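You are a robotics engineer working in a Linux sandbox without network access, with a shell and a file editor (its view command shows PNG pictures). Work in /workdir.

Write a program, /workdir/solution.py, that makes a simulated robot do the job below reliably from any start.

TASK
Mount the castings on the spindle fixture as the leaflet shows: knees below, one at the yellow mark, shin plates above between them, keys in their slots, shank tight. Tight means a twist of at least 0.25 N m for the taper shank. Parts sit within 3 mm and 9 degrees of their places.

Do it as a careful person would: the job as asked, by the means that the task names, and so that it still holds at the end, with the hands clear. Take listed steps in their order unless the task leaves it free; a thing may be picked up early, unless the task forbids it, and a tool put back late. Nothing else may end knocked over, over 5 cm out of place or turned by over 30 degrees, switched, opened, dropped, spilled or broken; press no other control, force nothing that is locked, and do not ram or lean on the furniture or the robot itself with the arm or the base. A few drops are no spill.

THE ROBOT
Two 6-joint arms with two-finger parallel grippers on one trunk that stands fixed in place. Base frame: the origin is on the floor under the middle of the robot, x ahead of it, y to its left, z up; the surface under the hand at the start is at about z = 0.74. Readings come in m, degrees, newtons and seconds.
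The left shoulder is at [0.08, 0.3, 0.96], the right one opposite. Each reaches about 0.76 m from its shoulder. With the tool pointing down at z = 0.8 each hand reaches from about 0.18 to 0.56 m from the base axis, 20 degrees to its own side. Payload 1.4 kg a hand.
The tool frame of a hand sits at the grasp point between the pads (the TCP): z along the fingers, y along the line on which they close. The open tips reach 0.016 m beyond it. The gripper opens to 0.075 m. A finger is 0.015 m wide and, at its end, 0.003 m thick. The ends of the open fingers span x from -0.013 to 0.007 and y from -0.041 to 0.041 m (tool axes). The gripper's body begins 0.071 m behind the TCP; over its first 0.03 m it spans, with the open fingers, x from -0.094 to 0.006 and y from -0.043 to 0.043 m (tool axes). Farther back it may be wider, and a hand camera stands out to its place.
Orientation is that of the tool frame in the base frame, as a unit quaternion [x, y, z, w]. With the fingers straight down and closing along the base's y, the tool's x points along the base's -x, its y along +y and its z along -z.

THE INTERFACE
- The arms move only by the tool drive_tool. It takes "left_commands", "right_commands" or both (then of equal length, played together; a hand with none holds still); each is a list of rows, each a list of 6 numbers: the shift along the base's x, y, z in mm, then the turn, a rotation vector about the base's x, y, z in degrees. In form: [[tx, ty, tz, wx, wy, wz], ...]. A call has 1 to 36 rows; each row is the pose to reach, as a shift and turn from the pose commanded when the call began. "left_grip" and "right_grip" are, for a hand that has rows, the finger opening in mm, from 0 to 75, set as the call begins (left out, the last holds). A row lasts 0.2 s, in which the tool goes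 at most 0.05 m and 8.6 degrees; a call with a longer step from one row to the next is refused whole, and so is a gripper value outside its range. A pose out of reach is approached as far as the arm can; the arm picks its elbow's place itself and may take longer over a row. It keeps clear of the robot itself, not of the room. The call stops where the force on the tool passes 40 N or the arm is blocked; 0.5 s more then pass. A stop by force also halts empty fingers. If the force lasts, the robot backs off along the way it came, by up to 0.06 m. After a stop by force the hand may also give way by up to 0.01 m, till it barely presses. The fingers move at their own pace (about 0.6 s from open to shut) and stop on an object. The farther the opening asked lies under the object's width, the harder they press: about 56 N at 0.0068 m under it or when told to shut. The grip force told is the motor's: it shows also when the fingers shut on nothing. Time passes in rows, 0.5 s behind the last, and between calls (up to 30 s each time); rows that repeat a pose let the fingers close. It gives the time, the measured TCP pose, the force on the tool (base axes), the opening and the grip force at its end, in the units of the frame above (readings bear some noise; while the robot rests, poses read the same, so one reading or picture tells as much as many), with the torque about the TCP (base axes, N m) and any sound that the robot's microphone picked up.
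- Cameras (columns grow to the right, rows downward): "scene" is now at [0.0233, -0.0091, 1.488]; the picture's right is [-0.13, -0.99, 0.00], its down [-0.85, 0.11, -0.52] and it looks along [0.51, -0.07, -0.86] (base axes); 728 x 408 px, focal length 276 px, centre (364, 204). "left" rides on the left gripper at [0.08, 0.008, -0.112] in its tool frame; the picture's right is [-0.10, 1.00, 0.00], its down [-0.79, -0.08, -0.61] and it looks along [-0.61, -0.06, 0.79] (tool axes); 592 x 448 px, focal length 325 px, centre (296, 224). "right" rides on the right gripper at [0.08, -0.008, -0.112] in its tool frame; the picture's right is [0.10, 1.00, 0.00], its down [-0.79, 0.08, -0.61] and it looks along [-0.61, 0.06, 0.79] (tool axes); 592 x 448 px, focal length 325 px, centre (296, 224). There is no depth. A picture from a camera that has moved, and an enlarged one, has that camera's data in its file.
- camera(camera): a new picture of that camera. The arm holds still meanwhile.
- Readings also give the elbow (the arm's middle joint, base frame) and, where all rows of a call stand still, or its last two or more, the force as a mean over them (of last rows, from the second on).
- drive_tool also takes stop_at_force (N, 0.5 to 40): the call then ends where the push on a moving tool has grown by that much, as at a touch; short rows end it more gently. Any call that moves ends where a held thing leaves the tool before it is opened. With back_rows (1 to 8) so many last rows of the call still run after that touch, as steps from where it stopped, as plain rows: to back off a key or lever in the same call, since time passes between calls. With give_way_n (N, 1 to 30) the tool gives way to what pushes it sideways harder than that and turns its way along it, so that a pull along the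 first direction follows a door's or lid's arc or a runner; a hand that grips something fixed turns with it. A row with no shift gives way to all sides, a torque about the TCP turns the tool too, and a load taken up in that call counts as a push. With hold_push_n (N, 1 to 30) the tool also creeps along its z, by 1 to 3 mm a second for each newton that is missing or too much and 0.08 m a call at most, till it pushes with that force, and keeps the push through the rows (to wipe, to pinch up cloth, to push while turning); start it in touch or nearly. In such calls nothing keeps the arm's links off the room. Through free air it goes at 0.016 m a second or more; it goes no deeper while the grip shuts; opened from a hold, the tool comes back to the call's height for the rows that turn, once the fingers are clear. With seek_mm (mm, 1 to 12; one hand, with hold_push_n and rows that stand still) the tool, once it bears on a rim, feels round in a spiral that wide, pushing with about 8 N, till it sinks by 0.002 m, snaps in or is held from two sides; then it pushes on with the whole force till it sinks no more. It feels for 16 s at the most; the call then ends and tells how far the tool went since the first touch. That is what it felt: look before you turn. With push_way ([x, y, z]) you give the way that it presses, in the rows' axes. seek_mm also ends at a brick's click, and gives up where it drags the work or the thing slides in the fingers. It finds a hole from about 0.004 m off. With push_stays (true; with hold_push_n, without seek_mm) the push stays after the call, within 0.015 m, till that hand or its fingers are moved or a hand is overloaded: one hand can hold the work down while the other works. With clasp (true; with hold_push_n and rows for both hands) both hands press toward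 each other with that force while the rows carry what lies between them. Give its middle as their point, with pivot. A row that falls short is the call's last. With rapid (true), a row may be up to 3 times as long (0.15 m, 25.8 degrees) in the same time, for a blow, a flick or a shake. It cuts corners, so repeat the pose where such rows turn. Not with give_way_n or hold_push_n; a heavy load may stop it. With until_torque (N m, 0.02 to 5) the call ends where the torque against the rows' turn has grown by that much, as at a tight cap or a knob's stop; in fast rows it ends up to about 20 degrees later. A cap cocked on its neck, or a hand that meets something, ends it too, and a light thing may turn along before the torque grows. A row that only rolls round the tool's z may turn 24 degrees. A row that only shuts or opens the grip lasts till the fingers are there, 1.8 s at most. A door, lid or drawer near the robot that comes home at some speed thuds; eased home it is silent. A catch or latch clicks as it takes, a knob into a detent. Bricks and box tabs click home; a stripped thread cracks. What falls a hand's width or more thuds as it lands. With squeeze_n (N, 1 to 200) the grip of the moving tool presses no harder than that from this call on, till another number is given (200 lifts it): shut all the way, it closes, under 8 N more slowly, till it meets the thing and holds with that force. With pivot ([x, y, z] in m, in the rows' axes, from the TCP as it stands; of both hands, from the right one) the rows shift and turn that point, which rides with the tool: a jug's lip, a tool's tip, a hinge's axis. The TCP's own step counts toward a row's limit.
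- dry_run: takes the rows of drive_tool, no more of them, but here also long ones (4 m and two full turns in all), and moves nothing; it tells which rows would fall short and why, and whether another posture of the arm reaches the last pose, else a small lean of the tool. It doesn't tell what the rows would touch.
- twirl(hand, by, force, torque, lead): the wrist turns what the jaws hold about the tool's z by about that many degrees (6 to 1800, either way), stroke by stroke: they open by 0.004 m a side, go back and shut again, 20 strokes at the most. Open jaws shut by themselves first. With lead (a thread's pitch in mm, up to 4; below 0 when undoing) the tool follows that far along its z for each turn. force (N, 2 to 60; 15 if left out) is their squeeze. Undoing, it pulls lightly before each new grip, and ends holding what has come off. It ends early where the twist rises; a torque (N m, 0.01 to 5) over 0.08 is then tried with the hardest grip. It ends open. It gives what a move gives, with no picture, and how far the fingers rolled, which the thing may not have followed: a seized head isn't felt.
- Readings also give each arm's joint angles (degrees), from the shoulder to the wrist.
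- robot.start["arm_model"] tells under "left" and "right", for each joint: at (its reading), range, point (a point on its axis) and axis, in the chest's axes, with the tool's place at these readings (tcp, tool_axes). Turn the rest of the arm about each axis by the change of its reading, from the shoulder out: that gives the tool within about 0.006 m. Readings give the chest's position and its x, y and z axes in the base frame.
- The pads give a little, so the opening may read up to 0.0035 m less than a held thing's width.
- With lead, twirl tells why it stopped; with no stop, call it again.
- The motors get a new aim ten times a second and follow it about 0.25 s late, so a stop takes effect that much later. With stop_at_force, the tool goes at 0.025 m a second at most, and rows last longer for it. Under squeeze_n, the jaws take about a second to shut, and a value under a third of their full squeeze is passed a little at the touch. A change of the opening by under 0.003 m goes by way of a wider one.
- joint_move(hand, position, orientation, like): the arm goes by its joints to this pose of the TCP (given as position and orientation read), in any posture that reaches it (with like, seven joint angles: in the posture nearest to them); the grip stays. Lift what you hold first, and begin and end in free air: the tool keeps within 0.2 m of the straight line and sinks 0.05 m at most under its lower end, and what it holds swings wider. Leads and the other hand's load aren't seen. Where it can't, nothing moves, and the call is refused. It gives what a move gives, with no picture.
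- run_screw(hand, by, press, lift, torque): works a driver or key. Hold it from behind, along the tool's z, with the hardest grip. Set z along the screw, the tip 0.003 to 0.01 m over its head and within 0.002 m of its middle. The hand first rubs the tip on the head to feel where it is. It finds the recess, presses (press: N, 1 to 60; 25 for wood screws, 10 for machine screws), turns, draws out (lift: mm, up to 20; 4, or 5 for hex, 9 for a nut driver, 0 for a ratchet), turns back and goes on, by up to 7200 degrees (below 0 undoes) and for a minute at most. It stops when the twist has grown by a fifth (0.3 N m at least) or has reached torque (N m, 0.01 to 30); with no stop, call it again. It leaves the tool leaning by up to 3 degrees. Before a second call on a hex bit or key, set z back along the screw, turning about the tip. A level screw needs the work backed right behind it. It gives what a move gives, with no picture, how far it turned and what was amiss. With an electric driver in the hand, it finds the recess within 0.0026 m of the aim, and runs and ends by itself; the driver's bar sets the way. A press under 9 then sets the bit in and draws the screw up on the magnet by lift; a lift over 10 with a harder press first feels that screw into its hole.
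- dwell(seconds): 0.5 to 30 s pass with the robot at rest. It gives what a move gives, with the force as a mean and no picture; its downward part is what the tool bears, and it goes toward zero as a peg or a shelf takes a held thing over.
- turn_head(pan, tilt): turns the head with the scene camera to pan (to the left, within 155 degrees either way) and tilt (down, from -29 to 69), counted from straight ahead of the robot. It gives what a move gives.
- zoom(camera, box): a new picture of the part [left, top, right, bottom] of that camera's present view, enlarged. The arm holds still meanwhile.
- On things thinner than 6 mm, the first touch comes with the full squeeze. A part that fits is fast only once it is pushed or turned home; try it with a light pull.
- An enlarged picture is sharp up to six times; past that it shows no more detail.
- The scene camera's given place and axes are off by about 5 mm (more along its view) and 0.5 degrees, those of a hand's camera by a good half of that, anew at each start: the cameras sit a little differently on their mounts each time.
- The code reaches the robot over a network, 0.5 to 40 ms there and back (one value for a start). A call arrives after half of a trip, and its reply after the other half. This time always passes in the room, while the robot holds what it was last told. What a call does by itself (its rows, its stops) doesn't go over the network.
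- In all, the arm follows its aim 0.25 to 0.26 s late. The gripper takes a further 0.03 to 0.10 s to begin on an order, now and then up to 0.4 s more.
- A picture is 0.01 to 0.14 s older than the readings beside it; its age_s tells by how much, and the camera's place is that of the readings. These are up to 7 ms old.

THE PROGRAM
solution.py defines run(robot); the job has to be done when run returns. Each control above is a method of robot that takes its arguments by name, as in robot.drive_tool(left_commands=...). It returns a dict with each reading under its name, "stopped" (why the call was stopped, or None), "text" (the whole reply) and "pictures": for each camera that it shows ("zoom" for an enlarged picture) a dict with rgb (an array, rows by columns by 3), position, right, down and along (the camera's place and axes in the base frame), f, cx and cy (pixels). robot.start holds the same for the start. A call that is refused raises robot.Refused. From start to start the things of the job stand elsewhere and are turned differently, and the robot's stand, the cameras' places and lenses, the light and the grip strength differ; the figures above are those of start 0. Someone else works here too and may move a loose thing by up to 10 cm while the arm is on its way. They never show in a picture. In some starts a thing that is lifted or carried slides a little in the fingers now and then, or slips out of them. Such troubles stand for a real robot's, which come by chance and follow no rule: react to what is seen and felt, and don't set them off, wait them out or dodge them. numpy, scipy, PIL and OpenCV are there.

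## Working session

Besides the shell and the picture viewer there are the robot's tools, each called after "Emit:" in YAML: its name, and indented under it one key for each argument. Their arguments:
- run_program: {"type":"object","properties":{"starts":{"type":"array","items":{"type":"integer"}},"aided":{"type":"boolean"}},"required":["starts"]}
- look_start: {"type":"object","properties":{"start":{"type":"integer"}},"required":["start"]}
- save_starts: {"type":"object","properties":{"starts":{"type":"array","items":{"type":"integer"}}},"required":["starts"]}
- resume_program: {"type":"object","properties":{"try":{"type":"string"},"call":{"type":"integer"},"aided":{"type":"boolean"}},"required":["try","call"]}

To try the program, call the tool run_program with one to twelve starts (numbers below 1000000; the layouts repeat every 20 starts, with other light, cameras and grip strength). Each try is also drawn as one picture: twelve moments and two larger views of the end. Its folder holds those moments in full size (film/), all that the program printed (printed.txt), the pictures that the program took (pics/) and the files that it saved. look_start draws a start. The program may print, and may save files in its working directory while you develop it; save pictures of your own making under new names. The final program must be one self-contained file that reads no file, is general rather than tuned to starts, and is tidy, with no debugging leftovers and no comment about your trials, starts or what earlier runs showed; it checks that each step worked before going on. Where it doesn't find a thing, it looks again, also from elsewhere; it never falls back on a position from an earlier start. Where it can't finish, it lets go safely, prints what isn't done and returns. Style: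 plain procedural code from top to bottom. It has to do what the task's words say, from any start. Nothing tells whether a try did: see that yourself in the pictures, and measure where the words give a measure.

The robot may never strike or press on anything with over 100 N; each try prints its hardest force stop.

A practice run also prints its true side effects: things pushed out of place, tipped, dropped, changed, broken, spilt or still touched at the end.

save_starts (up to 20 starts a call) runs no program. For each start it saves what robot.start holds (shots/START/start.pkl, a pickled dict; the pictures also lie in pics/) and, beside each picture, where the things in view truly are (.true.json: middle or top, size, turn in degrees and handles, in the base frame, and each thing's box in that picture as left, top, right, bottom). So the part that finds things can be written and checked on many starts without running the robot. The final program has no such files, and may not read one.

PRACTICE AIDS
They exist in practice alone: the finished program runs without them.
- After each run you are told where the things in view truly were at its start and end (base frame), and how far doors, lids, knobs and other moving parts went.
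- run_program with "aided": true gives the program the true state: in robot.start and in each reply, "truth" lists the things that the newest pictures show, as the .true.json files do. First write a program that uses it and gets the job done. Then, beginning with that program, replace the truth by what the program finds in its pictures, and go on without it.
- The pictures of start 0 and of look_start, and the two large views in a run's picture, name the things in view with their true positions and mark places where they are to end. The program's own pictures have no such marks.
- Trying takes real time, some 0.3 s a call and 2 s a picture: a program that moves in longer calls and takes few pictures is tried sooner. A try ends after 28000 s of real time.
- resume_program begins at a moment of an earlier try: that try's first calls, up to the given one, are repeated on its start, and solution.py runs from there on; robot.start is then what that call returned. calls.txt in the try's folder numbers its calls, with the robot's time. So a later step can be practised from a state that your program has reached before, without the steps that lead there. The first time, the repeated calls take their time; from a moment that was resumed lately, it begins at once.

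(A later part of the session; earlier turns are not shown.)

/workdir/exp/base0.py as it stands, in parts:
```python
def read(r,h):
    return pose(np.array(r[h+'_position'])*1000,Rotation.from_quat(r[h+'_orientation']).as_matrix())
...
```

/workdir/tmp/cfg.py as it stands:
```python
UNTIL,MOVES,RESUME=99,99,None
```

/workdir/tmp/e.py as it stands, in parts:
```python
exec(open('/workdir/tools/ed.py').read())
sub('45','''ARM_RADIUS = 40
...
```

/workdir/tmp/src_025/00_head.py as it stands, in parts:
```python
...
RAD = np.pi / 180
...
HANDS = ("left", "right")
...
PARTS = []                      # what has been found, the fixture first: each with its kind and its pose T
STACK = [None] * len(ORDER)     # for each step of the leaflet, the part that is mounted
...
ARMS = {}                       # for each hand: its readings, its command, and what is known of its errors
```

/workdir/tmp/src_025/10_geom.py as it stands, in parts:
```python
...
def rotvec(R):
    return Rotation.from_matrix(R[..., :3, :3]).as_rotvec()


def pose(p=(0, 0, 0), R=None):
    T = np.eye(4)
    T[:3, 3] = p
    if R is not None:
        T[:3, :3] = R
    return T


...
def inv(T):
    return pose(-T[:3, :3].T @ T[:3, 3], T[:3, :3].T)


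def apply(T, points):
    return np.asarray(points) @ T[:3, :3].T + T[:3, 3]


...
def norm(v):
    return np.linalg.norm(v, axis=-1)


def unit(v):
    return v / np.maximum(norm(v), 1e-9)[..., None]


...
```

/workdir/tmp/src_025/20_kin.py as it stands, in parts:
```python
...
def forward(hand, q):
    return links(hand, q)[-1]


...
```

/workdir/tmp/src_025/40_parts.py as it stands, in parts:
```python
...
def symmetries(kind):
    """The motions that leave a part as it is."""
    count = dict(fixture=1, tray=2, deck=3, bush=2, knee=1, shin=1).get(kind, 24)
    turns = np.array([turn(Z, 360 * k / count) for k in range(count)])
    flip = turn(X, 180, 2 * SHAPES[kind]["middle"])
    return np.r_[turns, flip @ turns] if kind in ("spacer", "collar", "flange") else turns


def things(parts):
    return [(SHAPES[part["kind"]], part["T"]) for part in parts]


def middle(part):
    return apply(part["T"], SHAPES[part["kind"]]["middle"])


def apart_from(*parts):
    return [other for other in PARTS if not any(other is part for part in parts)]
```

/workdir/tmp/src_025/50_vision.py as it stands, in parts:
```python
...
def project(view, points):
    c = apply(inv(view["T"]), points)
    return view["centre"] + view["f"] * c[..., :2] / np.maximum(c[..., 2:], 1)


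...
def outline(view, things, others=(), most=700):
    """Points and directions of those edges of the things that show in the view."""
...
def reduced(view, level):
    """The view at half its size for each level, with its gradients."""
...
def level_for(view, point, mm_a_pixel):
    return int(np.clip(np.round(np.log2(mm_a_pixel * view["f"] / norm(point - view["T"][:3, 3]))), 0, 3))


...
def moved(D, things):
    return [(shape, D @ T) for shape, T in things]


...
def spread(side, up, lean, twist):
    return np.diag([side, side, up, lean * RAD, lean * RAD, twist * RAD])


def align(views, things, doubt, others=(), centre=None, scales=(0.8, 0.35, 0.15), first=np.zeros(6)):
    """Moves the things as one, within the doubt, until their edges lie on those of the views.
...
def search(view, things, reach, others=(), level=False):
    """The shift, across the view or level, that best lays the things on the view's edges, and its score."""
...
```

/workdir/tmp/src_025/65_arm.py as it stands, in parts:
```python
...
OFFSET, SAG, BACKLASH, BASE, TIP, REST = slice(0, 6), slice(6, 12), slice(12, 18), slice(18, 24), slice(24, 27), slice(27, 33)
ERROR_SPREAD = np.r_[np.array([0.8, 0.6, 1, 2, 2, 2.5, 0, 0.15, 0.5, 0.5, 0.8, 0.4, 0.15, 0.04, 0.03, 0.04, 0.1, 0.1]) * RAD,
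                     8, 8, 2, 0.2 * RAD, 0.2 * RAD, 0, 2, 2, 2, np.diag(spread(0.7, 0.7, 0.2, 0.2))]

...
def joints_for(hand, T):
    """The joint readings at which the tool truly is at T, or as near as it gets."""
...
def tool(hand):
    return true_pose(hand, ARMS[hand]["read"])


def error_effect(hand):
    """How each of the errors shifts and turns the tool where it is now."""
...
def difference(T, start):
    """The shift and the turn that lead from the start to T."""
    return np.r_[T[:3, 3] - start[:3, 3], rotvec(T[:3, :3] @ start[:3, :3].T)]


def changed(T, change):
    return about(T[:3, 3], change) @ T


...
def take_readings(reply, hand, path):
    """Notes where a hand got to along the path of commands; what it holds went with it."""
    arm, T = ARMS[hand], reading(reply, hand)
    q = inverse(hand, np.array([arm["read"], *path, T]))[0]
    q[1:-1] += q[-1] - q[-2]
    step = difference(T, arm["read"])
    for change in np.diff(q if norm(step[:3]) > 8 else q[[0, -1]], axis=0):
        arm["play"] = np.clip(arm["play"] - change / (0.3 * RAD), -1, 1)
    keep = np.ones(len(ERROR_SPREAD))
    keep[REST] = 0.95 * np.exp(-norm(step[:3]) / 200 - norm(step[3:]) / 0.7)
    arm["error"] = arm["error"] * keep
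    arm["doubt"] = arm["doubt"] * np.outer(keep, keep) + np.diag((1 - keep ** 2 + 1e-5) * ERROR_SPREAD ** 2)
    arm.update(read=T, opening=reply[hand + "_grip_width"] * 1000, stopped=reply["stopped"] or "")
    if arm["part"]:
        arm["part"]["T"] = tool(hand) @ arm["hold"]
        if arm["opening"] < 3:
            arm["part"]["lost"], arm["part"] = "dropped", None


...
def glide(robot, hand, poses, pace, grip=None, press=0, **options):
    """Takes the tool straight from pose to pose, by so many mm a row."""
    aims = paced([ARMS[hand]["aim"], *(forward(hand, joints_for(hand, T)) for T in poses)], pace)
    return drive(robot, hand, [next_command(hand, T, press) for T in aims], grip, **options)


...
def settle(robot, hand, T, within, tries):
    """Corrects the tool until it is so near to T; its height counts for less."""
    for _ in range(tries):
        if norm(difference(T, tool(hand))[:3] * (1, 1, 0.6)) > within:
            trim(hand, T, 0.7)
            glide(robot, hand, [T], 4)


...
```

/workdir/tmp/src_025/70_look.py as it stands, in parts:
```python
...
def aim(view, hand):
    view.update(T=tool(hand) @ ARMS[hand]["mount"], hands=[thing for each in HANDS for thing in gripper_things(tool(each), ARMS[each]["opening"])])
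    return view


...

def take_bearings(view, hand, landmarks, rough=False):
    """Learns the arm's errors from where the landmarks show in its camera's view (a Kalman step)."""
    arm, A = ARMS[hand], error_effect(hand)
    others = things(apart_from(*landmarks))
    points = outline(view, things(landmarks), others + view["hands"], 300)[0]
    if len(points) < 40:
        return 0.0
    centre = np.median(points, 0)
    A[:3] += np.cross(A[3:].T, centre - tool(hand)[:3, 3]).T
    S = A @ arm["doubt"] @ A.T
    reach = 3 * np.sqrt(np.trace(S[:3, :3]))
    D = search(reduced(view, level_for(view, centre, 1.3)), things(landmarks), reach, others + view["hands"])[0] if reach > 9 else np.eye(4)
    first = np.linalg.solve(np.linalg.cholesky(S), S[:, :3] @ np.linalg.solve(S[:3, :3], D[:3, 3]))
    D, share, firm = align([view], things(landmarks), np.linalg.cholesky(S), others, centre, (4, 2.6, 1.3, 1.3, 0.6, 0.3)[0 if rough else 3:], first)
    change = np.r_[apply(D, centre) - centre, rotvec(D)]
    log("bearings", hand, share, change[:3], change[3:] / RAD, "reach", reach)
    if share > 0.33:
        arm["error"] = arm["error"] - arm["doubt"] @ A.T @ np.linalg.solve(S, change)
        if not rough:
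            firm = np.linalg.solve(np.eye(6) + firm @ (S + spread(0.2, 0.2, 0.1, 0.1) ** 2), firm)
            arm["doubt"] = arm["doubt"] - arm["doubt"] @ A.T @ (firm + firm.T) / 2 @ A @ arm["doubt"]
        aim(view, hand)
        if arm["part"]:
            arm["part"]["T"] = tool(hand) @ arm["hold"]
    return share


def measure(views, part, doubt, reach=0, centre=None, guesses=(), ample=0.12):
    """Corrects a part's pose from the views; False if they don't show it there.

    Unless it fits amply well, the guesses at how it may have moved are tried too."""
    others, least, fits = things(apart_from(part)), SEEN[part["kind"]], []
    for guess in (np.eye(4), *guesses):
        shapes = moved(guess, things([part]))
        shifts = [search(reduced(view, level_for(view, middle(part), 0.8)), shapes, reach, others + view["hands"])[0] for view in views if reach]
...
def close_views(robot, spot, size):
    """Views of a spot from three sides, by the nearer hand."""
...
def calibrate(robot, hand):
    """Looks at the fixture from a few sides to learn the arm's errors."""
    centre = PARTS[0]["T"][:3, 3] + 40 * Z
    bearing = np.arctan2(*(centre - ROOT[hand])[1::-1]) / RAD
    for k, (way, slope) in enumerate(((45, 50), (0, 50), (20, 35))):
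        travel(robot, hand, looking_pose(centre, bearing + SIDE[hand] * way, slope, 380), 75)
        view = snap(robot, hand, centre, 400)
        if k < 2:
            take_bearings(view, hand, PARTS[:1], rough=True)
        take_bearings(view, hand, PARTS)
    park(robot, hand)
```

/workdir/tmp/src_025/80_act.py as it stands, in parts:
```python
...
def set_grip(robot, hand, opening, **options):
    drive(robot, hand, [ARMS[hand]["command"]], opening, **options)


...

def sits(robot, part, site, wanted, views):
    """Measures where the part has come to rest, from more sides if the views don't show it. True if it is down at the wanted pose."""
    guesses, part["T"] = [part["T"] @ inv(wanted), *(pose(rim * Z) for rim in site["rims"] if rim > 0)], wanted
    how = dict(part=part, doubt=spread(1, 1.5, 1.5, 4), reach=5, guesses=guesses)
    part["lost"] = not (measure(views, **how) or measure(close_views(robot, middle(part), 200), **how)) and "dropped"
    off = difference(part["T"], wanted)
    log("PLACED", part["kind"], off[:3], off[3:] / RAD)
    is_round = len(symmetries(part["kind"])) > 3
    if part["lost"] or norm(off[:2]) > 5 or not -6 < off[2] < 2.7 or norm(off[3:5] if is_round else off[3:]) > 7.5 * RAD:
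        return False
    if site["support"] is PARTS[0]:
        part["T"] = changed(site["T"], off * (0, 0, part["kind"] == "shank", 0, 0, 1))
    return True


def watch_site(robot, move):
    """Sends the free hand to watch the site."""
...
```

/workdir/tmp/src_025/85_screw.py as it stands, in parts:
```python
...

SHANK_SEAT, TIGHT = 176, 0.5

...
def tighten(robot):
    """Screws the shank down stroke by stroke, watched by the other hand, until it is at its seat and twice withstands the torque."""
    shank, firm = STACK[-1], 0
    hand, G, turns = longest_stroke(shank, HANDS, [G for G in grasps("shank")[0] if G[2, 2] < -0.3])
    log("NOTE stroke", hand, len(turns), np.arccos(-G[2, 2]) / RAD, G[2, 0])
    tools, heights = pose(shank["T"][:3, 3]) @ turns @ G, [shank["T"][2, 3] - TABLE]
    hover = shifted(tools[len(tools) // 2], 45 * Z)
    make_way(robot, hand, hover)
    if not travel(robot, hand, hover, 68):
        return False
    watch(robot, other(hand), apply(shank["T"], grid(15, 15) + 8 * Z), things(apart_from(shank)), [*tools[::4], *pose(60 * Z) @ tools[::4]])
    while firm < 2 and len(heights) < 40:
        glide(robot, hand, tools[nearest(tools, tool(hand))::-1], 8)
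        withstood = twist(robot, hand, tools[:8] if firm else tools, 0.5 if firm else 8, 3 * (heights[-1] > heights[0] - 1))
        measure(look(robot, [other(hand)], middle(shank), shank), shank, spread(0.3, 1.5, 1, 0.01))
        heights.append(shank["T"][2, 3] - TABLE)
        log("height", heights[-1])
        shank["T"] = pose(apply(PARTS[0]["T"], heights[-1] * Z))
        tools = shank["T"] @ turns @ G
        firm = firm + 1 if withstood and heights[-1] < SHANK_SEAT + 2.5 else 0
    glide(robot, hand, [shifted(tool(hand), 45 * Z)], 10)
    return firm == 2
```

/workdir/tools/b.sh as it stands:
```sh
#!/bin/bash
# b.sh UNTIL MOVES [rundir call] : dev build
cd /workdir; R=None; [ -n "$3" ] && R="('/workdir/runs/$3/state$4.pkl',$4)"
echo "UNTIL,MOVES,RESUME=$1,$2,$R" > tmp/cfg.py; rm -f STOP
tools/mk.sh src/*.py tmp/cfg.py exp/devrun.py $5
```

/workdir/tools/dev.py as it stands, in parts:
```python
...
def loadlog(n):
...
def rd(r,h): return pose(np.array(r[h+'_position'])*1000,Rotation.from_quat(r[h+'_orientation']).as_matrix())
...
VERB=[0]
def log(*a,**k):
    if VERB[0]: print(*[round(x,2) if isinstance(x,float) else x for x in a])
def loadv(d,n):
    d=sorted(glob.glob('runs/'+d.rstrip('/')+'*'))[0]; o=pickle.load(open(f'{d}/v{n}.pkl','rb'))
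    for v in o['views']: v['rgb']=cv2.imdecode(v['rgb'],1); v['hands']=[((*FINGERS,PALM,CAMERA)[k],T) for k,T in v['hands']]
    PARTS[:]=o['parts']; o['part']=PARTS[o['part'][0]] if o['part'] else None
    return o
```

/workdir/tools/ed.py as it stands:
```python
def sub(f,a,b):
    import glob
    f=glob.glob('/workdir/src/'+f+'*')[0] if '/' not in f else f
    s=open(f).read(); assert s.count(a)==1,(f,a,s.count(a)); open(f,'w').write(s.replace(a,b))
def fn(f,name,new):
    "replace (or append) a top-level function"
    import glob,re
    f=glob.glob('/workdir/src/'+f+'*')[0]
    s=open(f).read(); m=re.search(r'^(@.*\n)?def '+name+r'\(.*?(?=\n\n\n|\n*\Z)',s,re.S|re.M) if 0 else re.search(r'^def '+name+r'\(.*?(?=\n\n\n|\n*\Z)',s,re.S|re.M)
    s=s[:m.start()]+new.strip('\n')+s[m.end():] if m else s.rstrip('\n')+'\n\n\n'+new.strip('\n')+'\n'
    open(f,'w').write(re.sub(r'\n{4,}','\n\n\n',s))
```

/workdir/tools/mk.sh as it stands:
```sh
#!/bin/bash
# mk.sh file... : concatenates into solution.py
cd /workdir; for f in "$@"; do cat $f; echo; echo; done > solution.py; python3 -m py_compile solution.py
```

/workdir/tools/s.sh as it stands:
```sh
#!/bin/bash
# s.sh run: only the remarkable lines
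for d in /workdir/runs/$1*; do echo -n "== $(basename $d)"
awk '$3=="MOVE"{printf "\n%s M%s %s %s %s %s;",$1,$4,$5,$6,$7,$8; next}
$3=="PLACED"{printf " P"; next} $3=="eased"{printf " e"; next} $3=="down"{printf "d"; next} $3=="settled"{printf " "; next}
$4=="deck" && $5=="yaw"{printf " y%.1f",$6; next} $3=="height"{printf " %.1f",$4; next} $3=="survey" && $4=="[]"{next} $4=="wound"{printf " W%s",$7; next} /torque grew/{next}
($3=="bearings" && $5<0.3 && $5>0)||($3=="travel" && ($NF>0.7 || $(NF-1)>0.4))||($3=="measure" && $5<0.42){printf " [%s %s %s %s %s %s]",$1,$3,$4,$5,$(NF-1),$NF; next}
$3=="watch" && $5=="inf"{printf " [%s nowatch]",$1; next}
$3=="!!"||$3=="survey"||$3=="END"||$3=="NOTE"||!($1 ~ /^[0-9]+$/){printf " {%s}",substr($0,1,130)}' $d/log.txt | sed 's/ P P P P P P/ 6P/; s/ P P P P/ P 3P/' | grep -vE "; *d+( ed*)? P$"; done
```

```bash
cd /workdir; cat > tmp/e1.py <<'E'
exec(open('tools/ed.py').read())
sub('65','''np.array([0.8, 0.6, 1, 2, 2, 2.5, 0, 0.15, 0.5, 0.5, 0.8, 0.4, 0.15, 0.04, 0.03, 0.04, 0.1, 0.1]) * RAD,
                     8, 8, 2, 0.2 * RAD, 0.2 * RAD, 0, 2, 2, 2, np.diag(spread(0.7, 0.7, 0.2, 0.2))]''',
'''np.array([0.8, 0.7, 1, 2.5, 2, 3, 0, 0.15, 0.5, 0.5, 1.2, 0.4, 0.15, 0.04, 0.03, 0.04, 0.1, 0.1]) * RAD,
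                     13, 8, 4, 0.3 * RAD, 0.8 * RAD, 0, 2, 2, 2, np.diag(spread(0.9, 0.9, 0.25, 0.25))]''')
fn('70','take_bearings','''
def take_bearings(view, hand, landmarks, rough=False):
    """Learns the arm's errors from where the landmarks show in its camera's view (a Kalman step).

    If they fit poorly and none of them can have been moved, it trusts less what it has learnt so far, and seeks them more widely."""
    arm, A = ARMS[hand], error_effect(hand)
    shapes, others = things(landmarks), things(apart_from(*landmarks))
    points = outline(view, shapes, others + view["hands"], 300)[0]
    if len(points) < 40:
        return
    centre, least, best = np.median(points, 0), 0.33, None
    A[:3] += np.cross(A[3:].T, centre - tool(hand)[:3, 3]).T
    for distrust in (0, 0.003, 0.1) if all(part.get("mounted") for part in landmarks) else (0,):
        doubt = arm["doubt"] + distrust * np.diag(ERROR_SPREAD ** 2)
        S = A @ doubt @ A.T
        reach = 3 * np.sqrt(np.trace(S[:3, :3]))
        D = search(reduced(view, level_for(view, centre, 1.3)), shapes, reach, others + view["hands"])[0] if reach > 9 else np.eye(4)
        first = np.linalg.solve(np.linalg.cholesky(S), S[:, :3] @ np.linalg.solve(S[:3, :3], D[:3, 3]))
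        scales = (4, 2.6, 1.3, 1.3, 0.6, 0.3)[0 if rough else 1 if distrust else 3:]
        D, share, firm = align([view], shapes, np.linalg.cholesky(S), others, centre, scales, first)
        log("bearings", hand, share, apply(D, centre) - centre, rotvec(D) / RAD, "reach", reach)
        if share > least:
            least, best = share + 0.04, (doubt, S, np.r_[apply(D, centre) - centre, rotvec(D)], firm)
        if share > 0.46:
            break
    if best:
        doubt, S, change, firm = best
        firm = np.linalg.solve(np.eye(6) + firm @ (S + spread(0.2, 0.2, 0.1, 0.1) ** 2), firm) * (not rough)
        arm["error"] = arm["error"] - doubt @ A.T @ np.linalg.solve(S, change)
        arm["doubt"] = doubt - doubt @ A.T @ (firm + firm.T) / 2 @ A @ doubt
        aim(view, hand)
        if arm["part"]:
            arm["part"]["T"] = tool(hand) @ arm["hold"]
''')
E
python3 tmp/e1.py; cat > tmp/t2.py <<'E'
exec(open('/workdir/tools/dev.py').read())
VERB[0]=1; np.set_printoptions(precision=1)
for s,st,n in ((39,382,59),(39,382,61),(38,218,34),(38,218,35),(32,296,53)):
    d='025_start%d'%s
    P,C,A,S,_=pickle.load(open(f'runs/{d}/state{st}.pkl','rb')); ARMS.update(A)
    o=loadv(d,n); print('==',s,n)
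    for v in o['views']:
        k=int(np.argmin([norm((v['hands'][k][1]@A[HANDS[k//3]]['mount'])[:3,3]-v['T'][:3,3]) for k in (2,5)])); h=HANDS[k]
        for j,hh in enumerate(HANDS):
            T=v['hands'][3*j+2][1]; ARMS[hh]['read']=forward(hh,joints_for(hh,T)); ARMS[hh]['opening']=norm(v['hands'][3*j][1][:3,3]-v['hands'][3*j+1][1][:3,3])
        t=time.time(); take_bearings(v,h,[p for p in PARTS if p['mounted']]); print('  t',round(time.time()-t,2))
E
timeout 200 python3 tmp/t2.py
```

```text
Traceback (most recent call last):
  File "/workdir/tmp/t2.py", line 5, in <module>
    P,C,A,S,_=pickle.load(open(f'runs/{d}/state{st}.pkl','rb')); ARMS.update(A)
                          ~~~~^^^^^^^^^^^^^^^^^^^^^^^^^^^^^^^^
FileNotFoundError: [Errno 2] No such file or directory: 'runs/025_start39/state382.pkl'
```

```bash
cd /workdir; sed -i "s|    P,C,A,S,_=pickle|    st=max(x for x in [int(f.split('state')[1][:-4]) for f in glob.glob(f'runs/{d}/state*')] if x<=st)\n    P,C,A,S,_=pickle|" tmp/t2.py; timeout 200 python3 tmp/t2.py
```

```text
== 39 59
bearings left 0.4 [-0.4  0.1 -0.4] [0. 0. 0.] reach 2.07
bearings left 0.42 [-0.7  0.2 -0.4] [-0.1  0.1  0.1] reach 7.22
bearings left 0.43 [ 2.3  0.9 -0.7] [-1.8 -0.1  1.7] reach 39.97
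  t 0.11
bearings right 0.57 [ 0.   0.3 -0.2] [ 0.   0.1 -0.1] reach 2.83
  t 0.05
== 39 61
bearings left 0.34 [-0.3  0.6  0.1] [-0.  -0.1 -0. ] reach 2.04
bearings left 0.28 [ 6.7 -0.9 13.9] [-1.1 -1.2 -0.2] reach 7.24
bearings left 0.43 [-16.9  -0.9  -0.8] [-0.1  0.4  1.2] reach 40.15
  t 0.1
bearings right 0.47 [-0.  -0.1  0. ] [ 0.   0.1 -0.1] reach 2.82
  t 0.05
== 38 34
bearings left 0.25 [ 0.9 -3.6  3.2] [-0.6 -0.3  0.1] reach 5.0
bearings left 0.57 [ 2.3 -4.1  6.6] [-0.5 -0.3  0.2] reach 9.7
  t 0.11
bearings right 0.68 [-0.   0.1  0.2] [ 0. -0. -0.] reach 5.51
  t 0.04
== 38 35
bearings left 0.22 [ 0.  -3.2  0.9] [-0.2 -0.  -0.2] reach 5.56
bearings left 0.54 [ 2.2 -5.1  7. ] [-0.4 -0.4 -0.2] reach 10.37
  t 0.11
bearings right 0.66 [-0.  0.  0.] [0. 0. 0.] reach 4.54
  t 0.04
== 32 53
bearings left 0.48 [-0.6  0.4  0.8] [ 0.1 -0.1 -0. ] reach 3.08
  t 0.04
```

```bash
cd /workdir; timeout 100 python3 tools/v.py 025_start39 59,61; grep -E "bearings left" runs/025_start39/log.txt | awk '{printf "%s:%s ",$1,$5}'
```

```text
11:0.71 11:0.59 13:0.68 13:0.64 15:0.62 36:0.68 58:0.68 76:0.63 86:0.64 97:0.67 106:0.63 108:0.52 120:0.58 130:0.62 140:0.57 152:0.62 164:0.62 178:0.55 186:0.51 200:0.52 211:0.49 213:0.56 224:0.53 224:0.54 231:0.55 236:0.54 239:0.51 252:0.62 270:0.58 284:0.56 299:0.52 320:0.56 328:0.54 330:0.48 342:0.54 342:0.56 352:0.57 352:0.57 354:0.51 363:0.62 374:0.57 374:0.6 384:0.49 393:0.35 393:0.4 406:0.38 406:0.35 418:0.45 418:0.49 428:0.5 430:0.62 440:0.54 440:0.56 450:0.49 450:0.52 462:0.54 462:0.56 469:0.47 469:0.53 472:0.48 472:0.55 478:0.51 482:0.54 492:0.59 505:0.54 515:0.57 525:0.57 538:0.56 551:0.52 558:0.52 564:0.53 569:0.51 574:0.52 579:0.52 584:0.51 589:0.55 594:0.53 600:0.53 607:0.52 612:0.54 
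```

View /workdir/tmp/a.png

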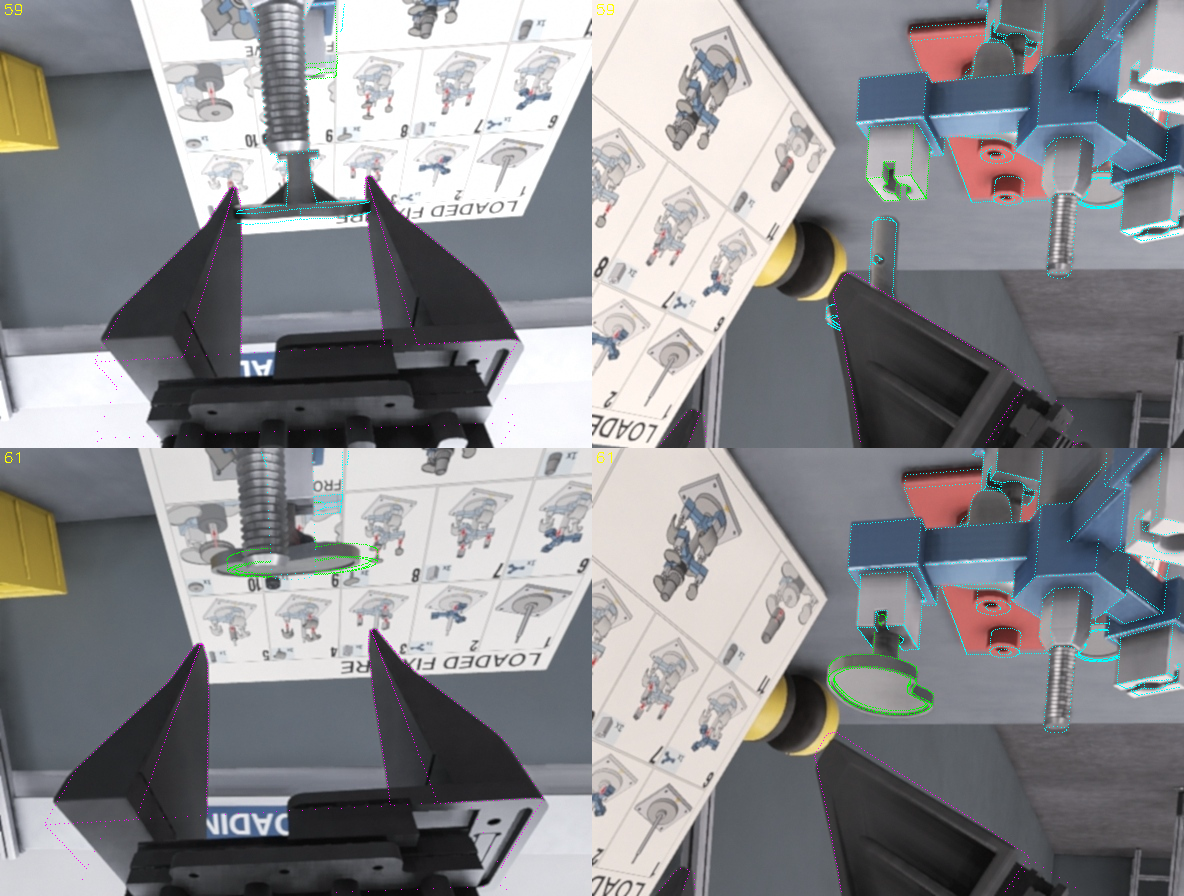

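```bash
cd /workdir; cat > tmp/t3.py <<'E'
exec(open('/workdir/tools/dev.py').read())
from multiprocessing import Pool
def f(s):
    d='025_start%d'%s; out=[]; done=set(); rnd=np.random.default_rng(s)
    for l in open(f'runs/{d}/log.txt'):
        w=l.split()
        if len(w)>3 and w[2]=='measure' and w[0] not in done:
            done.add(w[0]); o=loadv(d,w[-1][1:])
            if len(o['views'])!=2: continue
            for v in o['views']:
                lm=[p for p in PARTS if p['mounted'] and p is not o['part']]; ot=things(apart_from(*lm))
                P=outline(v,things(lm),ot+v['hands'],2000)[0]
                n3=len(outline(v,things(lm),ot+v['hands'],300)[0])
                if n3<40: continue
                c=np.median(P,0)
                sh=align([v],things(lm),spread(1,1,.3,.3),ot,c,(1.3,0.6,0.3))[1]
                fs=[]
                for k in range(2):
                    D=pose(25*unit(v['T'][:3,:2]@rnd.normal(size=2)))
                    D=search(reduced(v,level_for(v,c,1.3)),moved(D,things(lm)),15,ot+v['hands'])[0]@D
                    E,x,_=align([v],moved(D,things(lm)),spread(7,7,1,1),ot,c,(2.6,1.3,1.3,0.6,0.3))
                    if norm(project(v,apply(E@D,c))-project(v,c))*norm(c-v['T'][:3,3])/v['f']>4: fs.append(x)
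                out.append((s,int(w[-1][1:]),n3,len(P),sh,max(fs,default=0)))
    return out
R=np.array(sum(Pool(2).map(f,(32,34,38,39)),[])); np.save('tmp/t3.npy',R)
print(R[(R[:,0]==39)&(R[:,1]>=59)&(R[:,1]<=61)])
for a,b in ((0,100),(100,150),(150,200),(200,300),(300,500),(500,1000),(1000,3000)):
    r=R[(R[:,3]>=a)&(R[:,3]<b)]
    if len(r): print(a,b,len(r),'n300 min',r[:,2].min(),'true',np.percentile(r[:,4],(0,10,50)),'false',np.percentile(r[:,5],(50,90,100)))
E
timeout 500 python3 tmp/t3.py
```

```text
[[  39.     59.    113.    113.      0.59    0.33]
 [  39.     59.    239.   1530.      0.61    0.16]
 [  39.     61.    144.    144.      0.41    0.37]
 [  39.     61.    235.   1601.      0.53    0.14]]
0 100 6 n300 min 49.0 true [0.54 0.54 0.6 ] false [0.38 0.57 0.75]
100 150 4 n300 min 102.0 true [0.41 0.46 0.63] false [0.34 0.36 0.37]
150 200 13 n300 min 150.0 true [0.52 0.6  0.66] false [0.44 0.61 0.66]
200 300 10 n300 min 188.0 true [0.32 0.5  0.63] false [0.37 0.58 0.61]
300 500 27 n300 min 154.0 true [0.44 0.53 0.6 ] false [0.32 0.43 0.62]
500 1000 65 n300 min 107.0 true [0.35 0.56 0.62] false [0.25 0.36 0.53]
1000 3000 246 n300 min 157.0 true [0.23 0.52 0.58] false [0.2  0.29 0.55]
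```

```bash
cd /workdir; cat > tmp/e2.py <<'E'
exec(open('tools/ed.py').read())
sub('70','''    points = outline(view, shapes, others + view["hands"], 300)[0]
    if len(points) < 40:
        return
    centre, least, best = np.median(points, 0), 0.33, None
''','''    points = outline(view, shapes, others + view["hands"], 1000)[0]
    if len(points) < 40:
        return
    centre, plenty = np.median(points, 0), len(points) > 400
    least, best = 0.34 if plenty else 0.45, None
''')
sub('70','''if all(part.get("mounted") for part in landmarks) else (0,):''','''if plenty and all(part.get("mounted") for part in landmarks) else (0,):''')
sub('70','''        if share > least:
            least, best = share + 0.04''','''        if share > max(least, 0.43 if distrust else 0):
            least, best = share + 0.04''')
sub('70','''"reach", reach)''','''"reach", reach, len(points))''')
sub('70','''    for k, (way, slope) in enumerate(((45, 50), (0, 50), (20, 35))):''','''    for way, slope in ((45, 50), (0, 50), (20, 35)):''')
sub('70','''        if k < 2:
            take_bearings(view, hand, PARTS[:1], rough=True)
''','''        take_bearings(view, hand, PARTS[:1], rough=True)
''')
fn('80','sits','''
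def sits(robot, part, site, wanted, views):
    """Measures where the part has come to rest; True if it is down at the wanted pose. If it seems not to be, it is looked at from more sides."""
    guesses = [part["T"] @ inv(wanted), *(pose(rim * Z) for rim in site["rims"] if rim > 0)]
    turns = slice(3, 5 if len(symmetries(part["kind"])) > 3 else 6)
    for closer in (False, True):
        part["T"] = wanted
        seen = measure(close_views(robot, middle(part), 200) if closer else views, part, spread(1, 1.5, 1.5, 4), 5, guesses=guesses)
        part["lost"], off = not seen and "dropped", difference(part["T"], wanted)
        log("PLACED", part["kind"], off[:3], off[3:] / RAD)
        if seen and norm(off[:2]) < 5 and -6 < off[2] < 2.7 and norm(off[turns]) < 7.5 * RAD:
            if site["support"] is PARTS[0]:
                part["T"] = changed(site["T"], off * (0, 0, part["kind"] == "shank", 0, 0, 1))
            return True
    return False
''')
sub('65','''    arm.update(read=T, opening=reply[hand + "_grip_width"] * 1000, stopped=reply["stopped"] or "")
''','''    arm.update(read=T, opening=reply[hand + "_grip_width"] * 1000, force=reply[hand + "_contact_force"], moment=reply[hand + "_moment"])
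''')
E
python3 tmp/e2.py; grep -n '"stopped"' src/*; cat > tmp/t4.py <<'E'
exec(open('/workdir/tools/dev.py').read())
for s in (32,34,38,39):
    L=loadlog((25,s)); o=loadv('025_start%d'%s,5); c=PARTS[0]['T'][:3,3]
    marks={int(l.split()[0]):l.split()[2:4] for l in open('runs/025_start%d/log.txt'%s) if ' stroke ' in l and 'NOTE' not in l or 'wound' in l}
    out=[]
    for n,name,kw,r,dt in L:
        if n in marks:
            h='left' if 'left_commands' in kw else 'right'
            M=r[h+'_moment'][2]; out.append('%s%.2f/%.2f'%('W' if marks[n][0]=='NOTE' else 'S' if r['stopped'] else '',M,M+np.cross(rd(r,h)[:3,3]-c,r[h+'_contact_force'])[2]/1000))
    print(s,*out)
E
timeout 100 python3 tmp/t4.py
```

```text
src/65_arm.py:104:        if reply["stopped"] or "out of reach" in reply["text"]:
src/85_screw.py:37:    withstood = "torque" in ARMS[hand]["stopped"] and ARMS[hand]["opening"] > 30
32 0.01/0.05 -0.05/-0.02 0.10/0.14 0.09/0.13 0.08/0.11 0.10/0.12 0.02/0.04 0.09/0.10 0.12/0.16 S-0.11/-0.15 W0.63/0.77 S-0.41/-0.57 W0.51/0.59
34 0.08/0.15 0.00/0.00 -0.01/-0.06 0.07/0.00 0.10/0.07 -0.05/-0.14 0.00/0.09 -0.01/0.00 -0.02/0.01 S-0.22/-0.24 W0.48/0.51 0.64/0.65 S-0.42/-0.45 W0.37/0.37 S-0.23/-0.25 W0.16/0.16
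38 0.08/0.16 0.02/0.16 0.05/0.18 0.06/0.28 0.04/0.22 0.06/0.18 0.06/-0.07 -0.01/0.15 0.05/0.19 S-0.13/-0.09 W0.42/0.39 S-0.11/-0.06 W0.20/0.15
39 0.06/0.25 0.03/0.15 0.04/0.20 0.09/0.37 0.09/0.37 0.10/0.36 0.06/0.19 0.05/0.19 S-0.18/-0.25 W0.77/0.83 S-0.24/-0.25 W0.47/0.48
```

```bash
cd /workdir; cat > tmp/e3.py <<'E'
exec(open('tools/ed.py').read())
sub('65',''', force=reply[hand + "_contact_force"], moment=reply[hand + "_moment"])''',''', twist=reply[hand + "_moment"][2])''')
sub('85','''SHANK_SEAT, TIGHT = 176, 0.5''','''SHANK_SEAT = 176
TIGHT = 0.45    # N m as read: the 0.25 that are asked for, the friction of the wrist, and a margin''')
fn('85','twist','''
def twist(robot, hand, tools, press):
    """One stroke on the shank, in short steps. True if it has withstood the tightening torque through two of them.

    The hand lets go while it still twists forward, so that it can't spring back and loosen the shank."""
    arm, firm = ARMS[hand], 0
    settle(robot, hand, tools[0], 3, 3)
    set_grip(robot, hand, 0)
    log("grip", arm["opening"], difference(tool(hand), tools[0]) / (1, 1, 1, RAD, RAD, RAD))
    while len(tools) and firm < 2 and 28 < arm["opening"] < 45:
        step, tools = np.split(tools, [1 if firm else 3])
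        glide(robot, hand, step, 8, press=press)
        firm = firm + 1 if arm["twist"] > TIGHT else 0
        if arm["twist"] > 0.2: log("NOTE twist", arm["twist"])
    set_grip(robot, hand, 68)
    return firm == 2
''')
sub('85','''until it is at its seat and twice withstands the torque."""
    shank, firm = STACK[-1], 0''','''until it is at its seat and withstands the torque."""
    shank, jams, tight = STACK[-1], 0, False''')
sub('85','''    while firm < 2 and len(heights) < 40:''','''    while not tight and jams < 3 and len(heights) < 40:''')
sub('85','''tools[:8] if firm else tools, 0.5 if firm else 8, 3 *''','''tools, 3 *''')
sub('85','''        firm = firm + 1 if withstood and heights[-1] < SHANK_SEAT + 2.5 else 0
''','''        tight, jams = withstood and heights[-1] < SHANK_SEAT + 2.5, jams + withstood
''')
sub('85','''10)
    return firm == 2''','''10)
    return tight''')
E
python3 tmp/e3.py; sed -i 's/\$4=="wound"{printf " W%s",\$7; next}/$4=="twist"{printf " T%s",$5; next}/; s/(\$3=="bearings" && \$5<0.3 && \$5>0)/($3=="bearings" \&\& $5<0.4 \&\& $5>0)/' tools/s.sh; tools/b.sh 99 99 "" ""; timeout 60 python3 tmp/t2.py | tail -n 12
```

```text
  t 0.11
bearings right 0.68 [-0.   0.1  0.1] [ 0. -0. -0.] reach 5.52 633
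  t 0.05
== 38 35
bearings left 0.23 [ 0.1 -3.3  1.3] [-0.3 -0.1 -0.2] reach 5.56 969
bearings left 0.56 [ 2.  -5.   7.1] [-0.4 -0.3 -0.2] reach 10.38 969
  t 0.11
bearings right 0.66 [-0.  0. -0.] [0. 0. 0.] reach 4.54 830
  t 0.05
== 32 53
bearings left 0.48 [-0.6  0.4  0.8] [ 0.1 -0.1 -0. ] reach 3.08 327
  t 0.04
```

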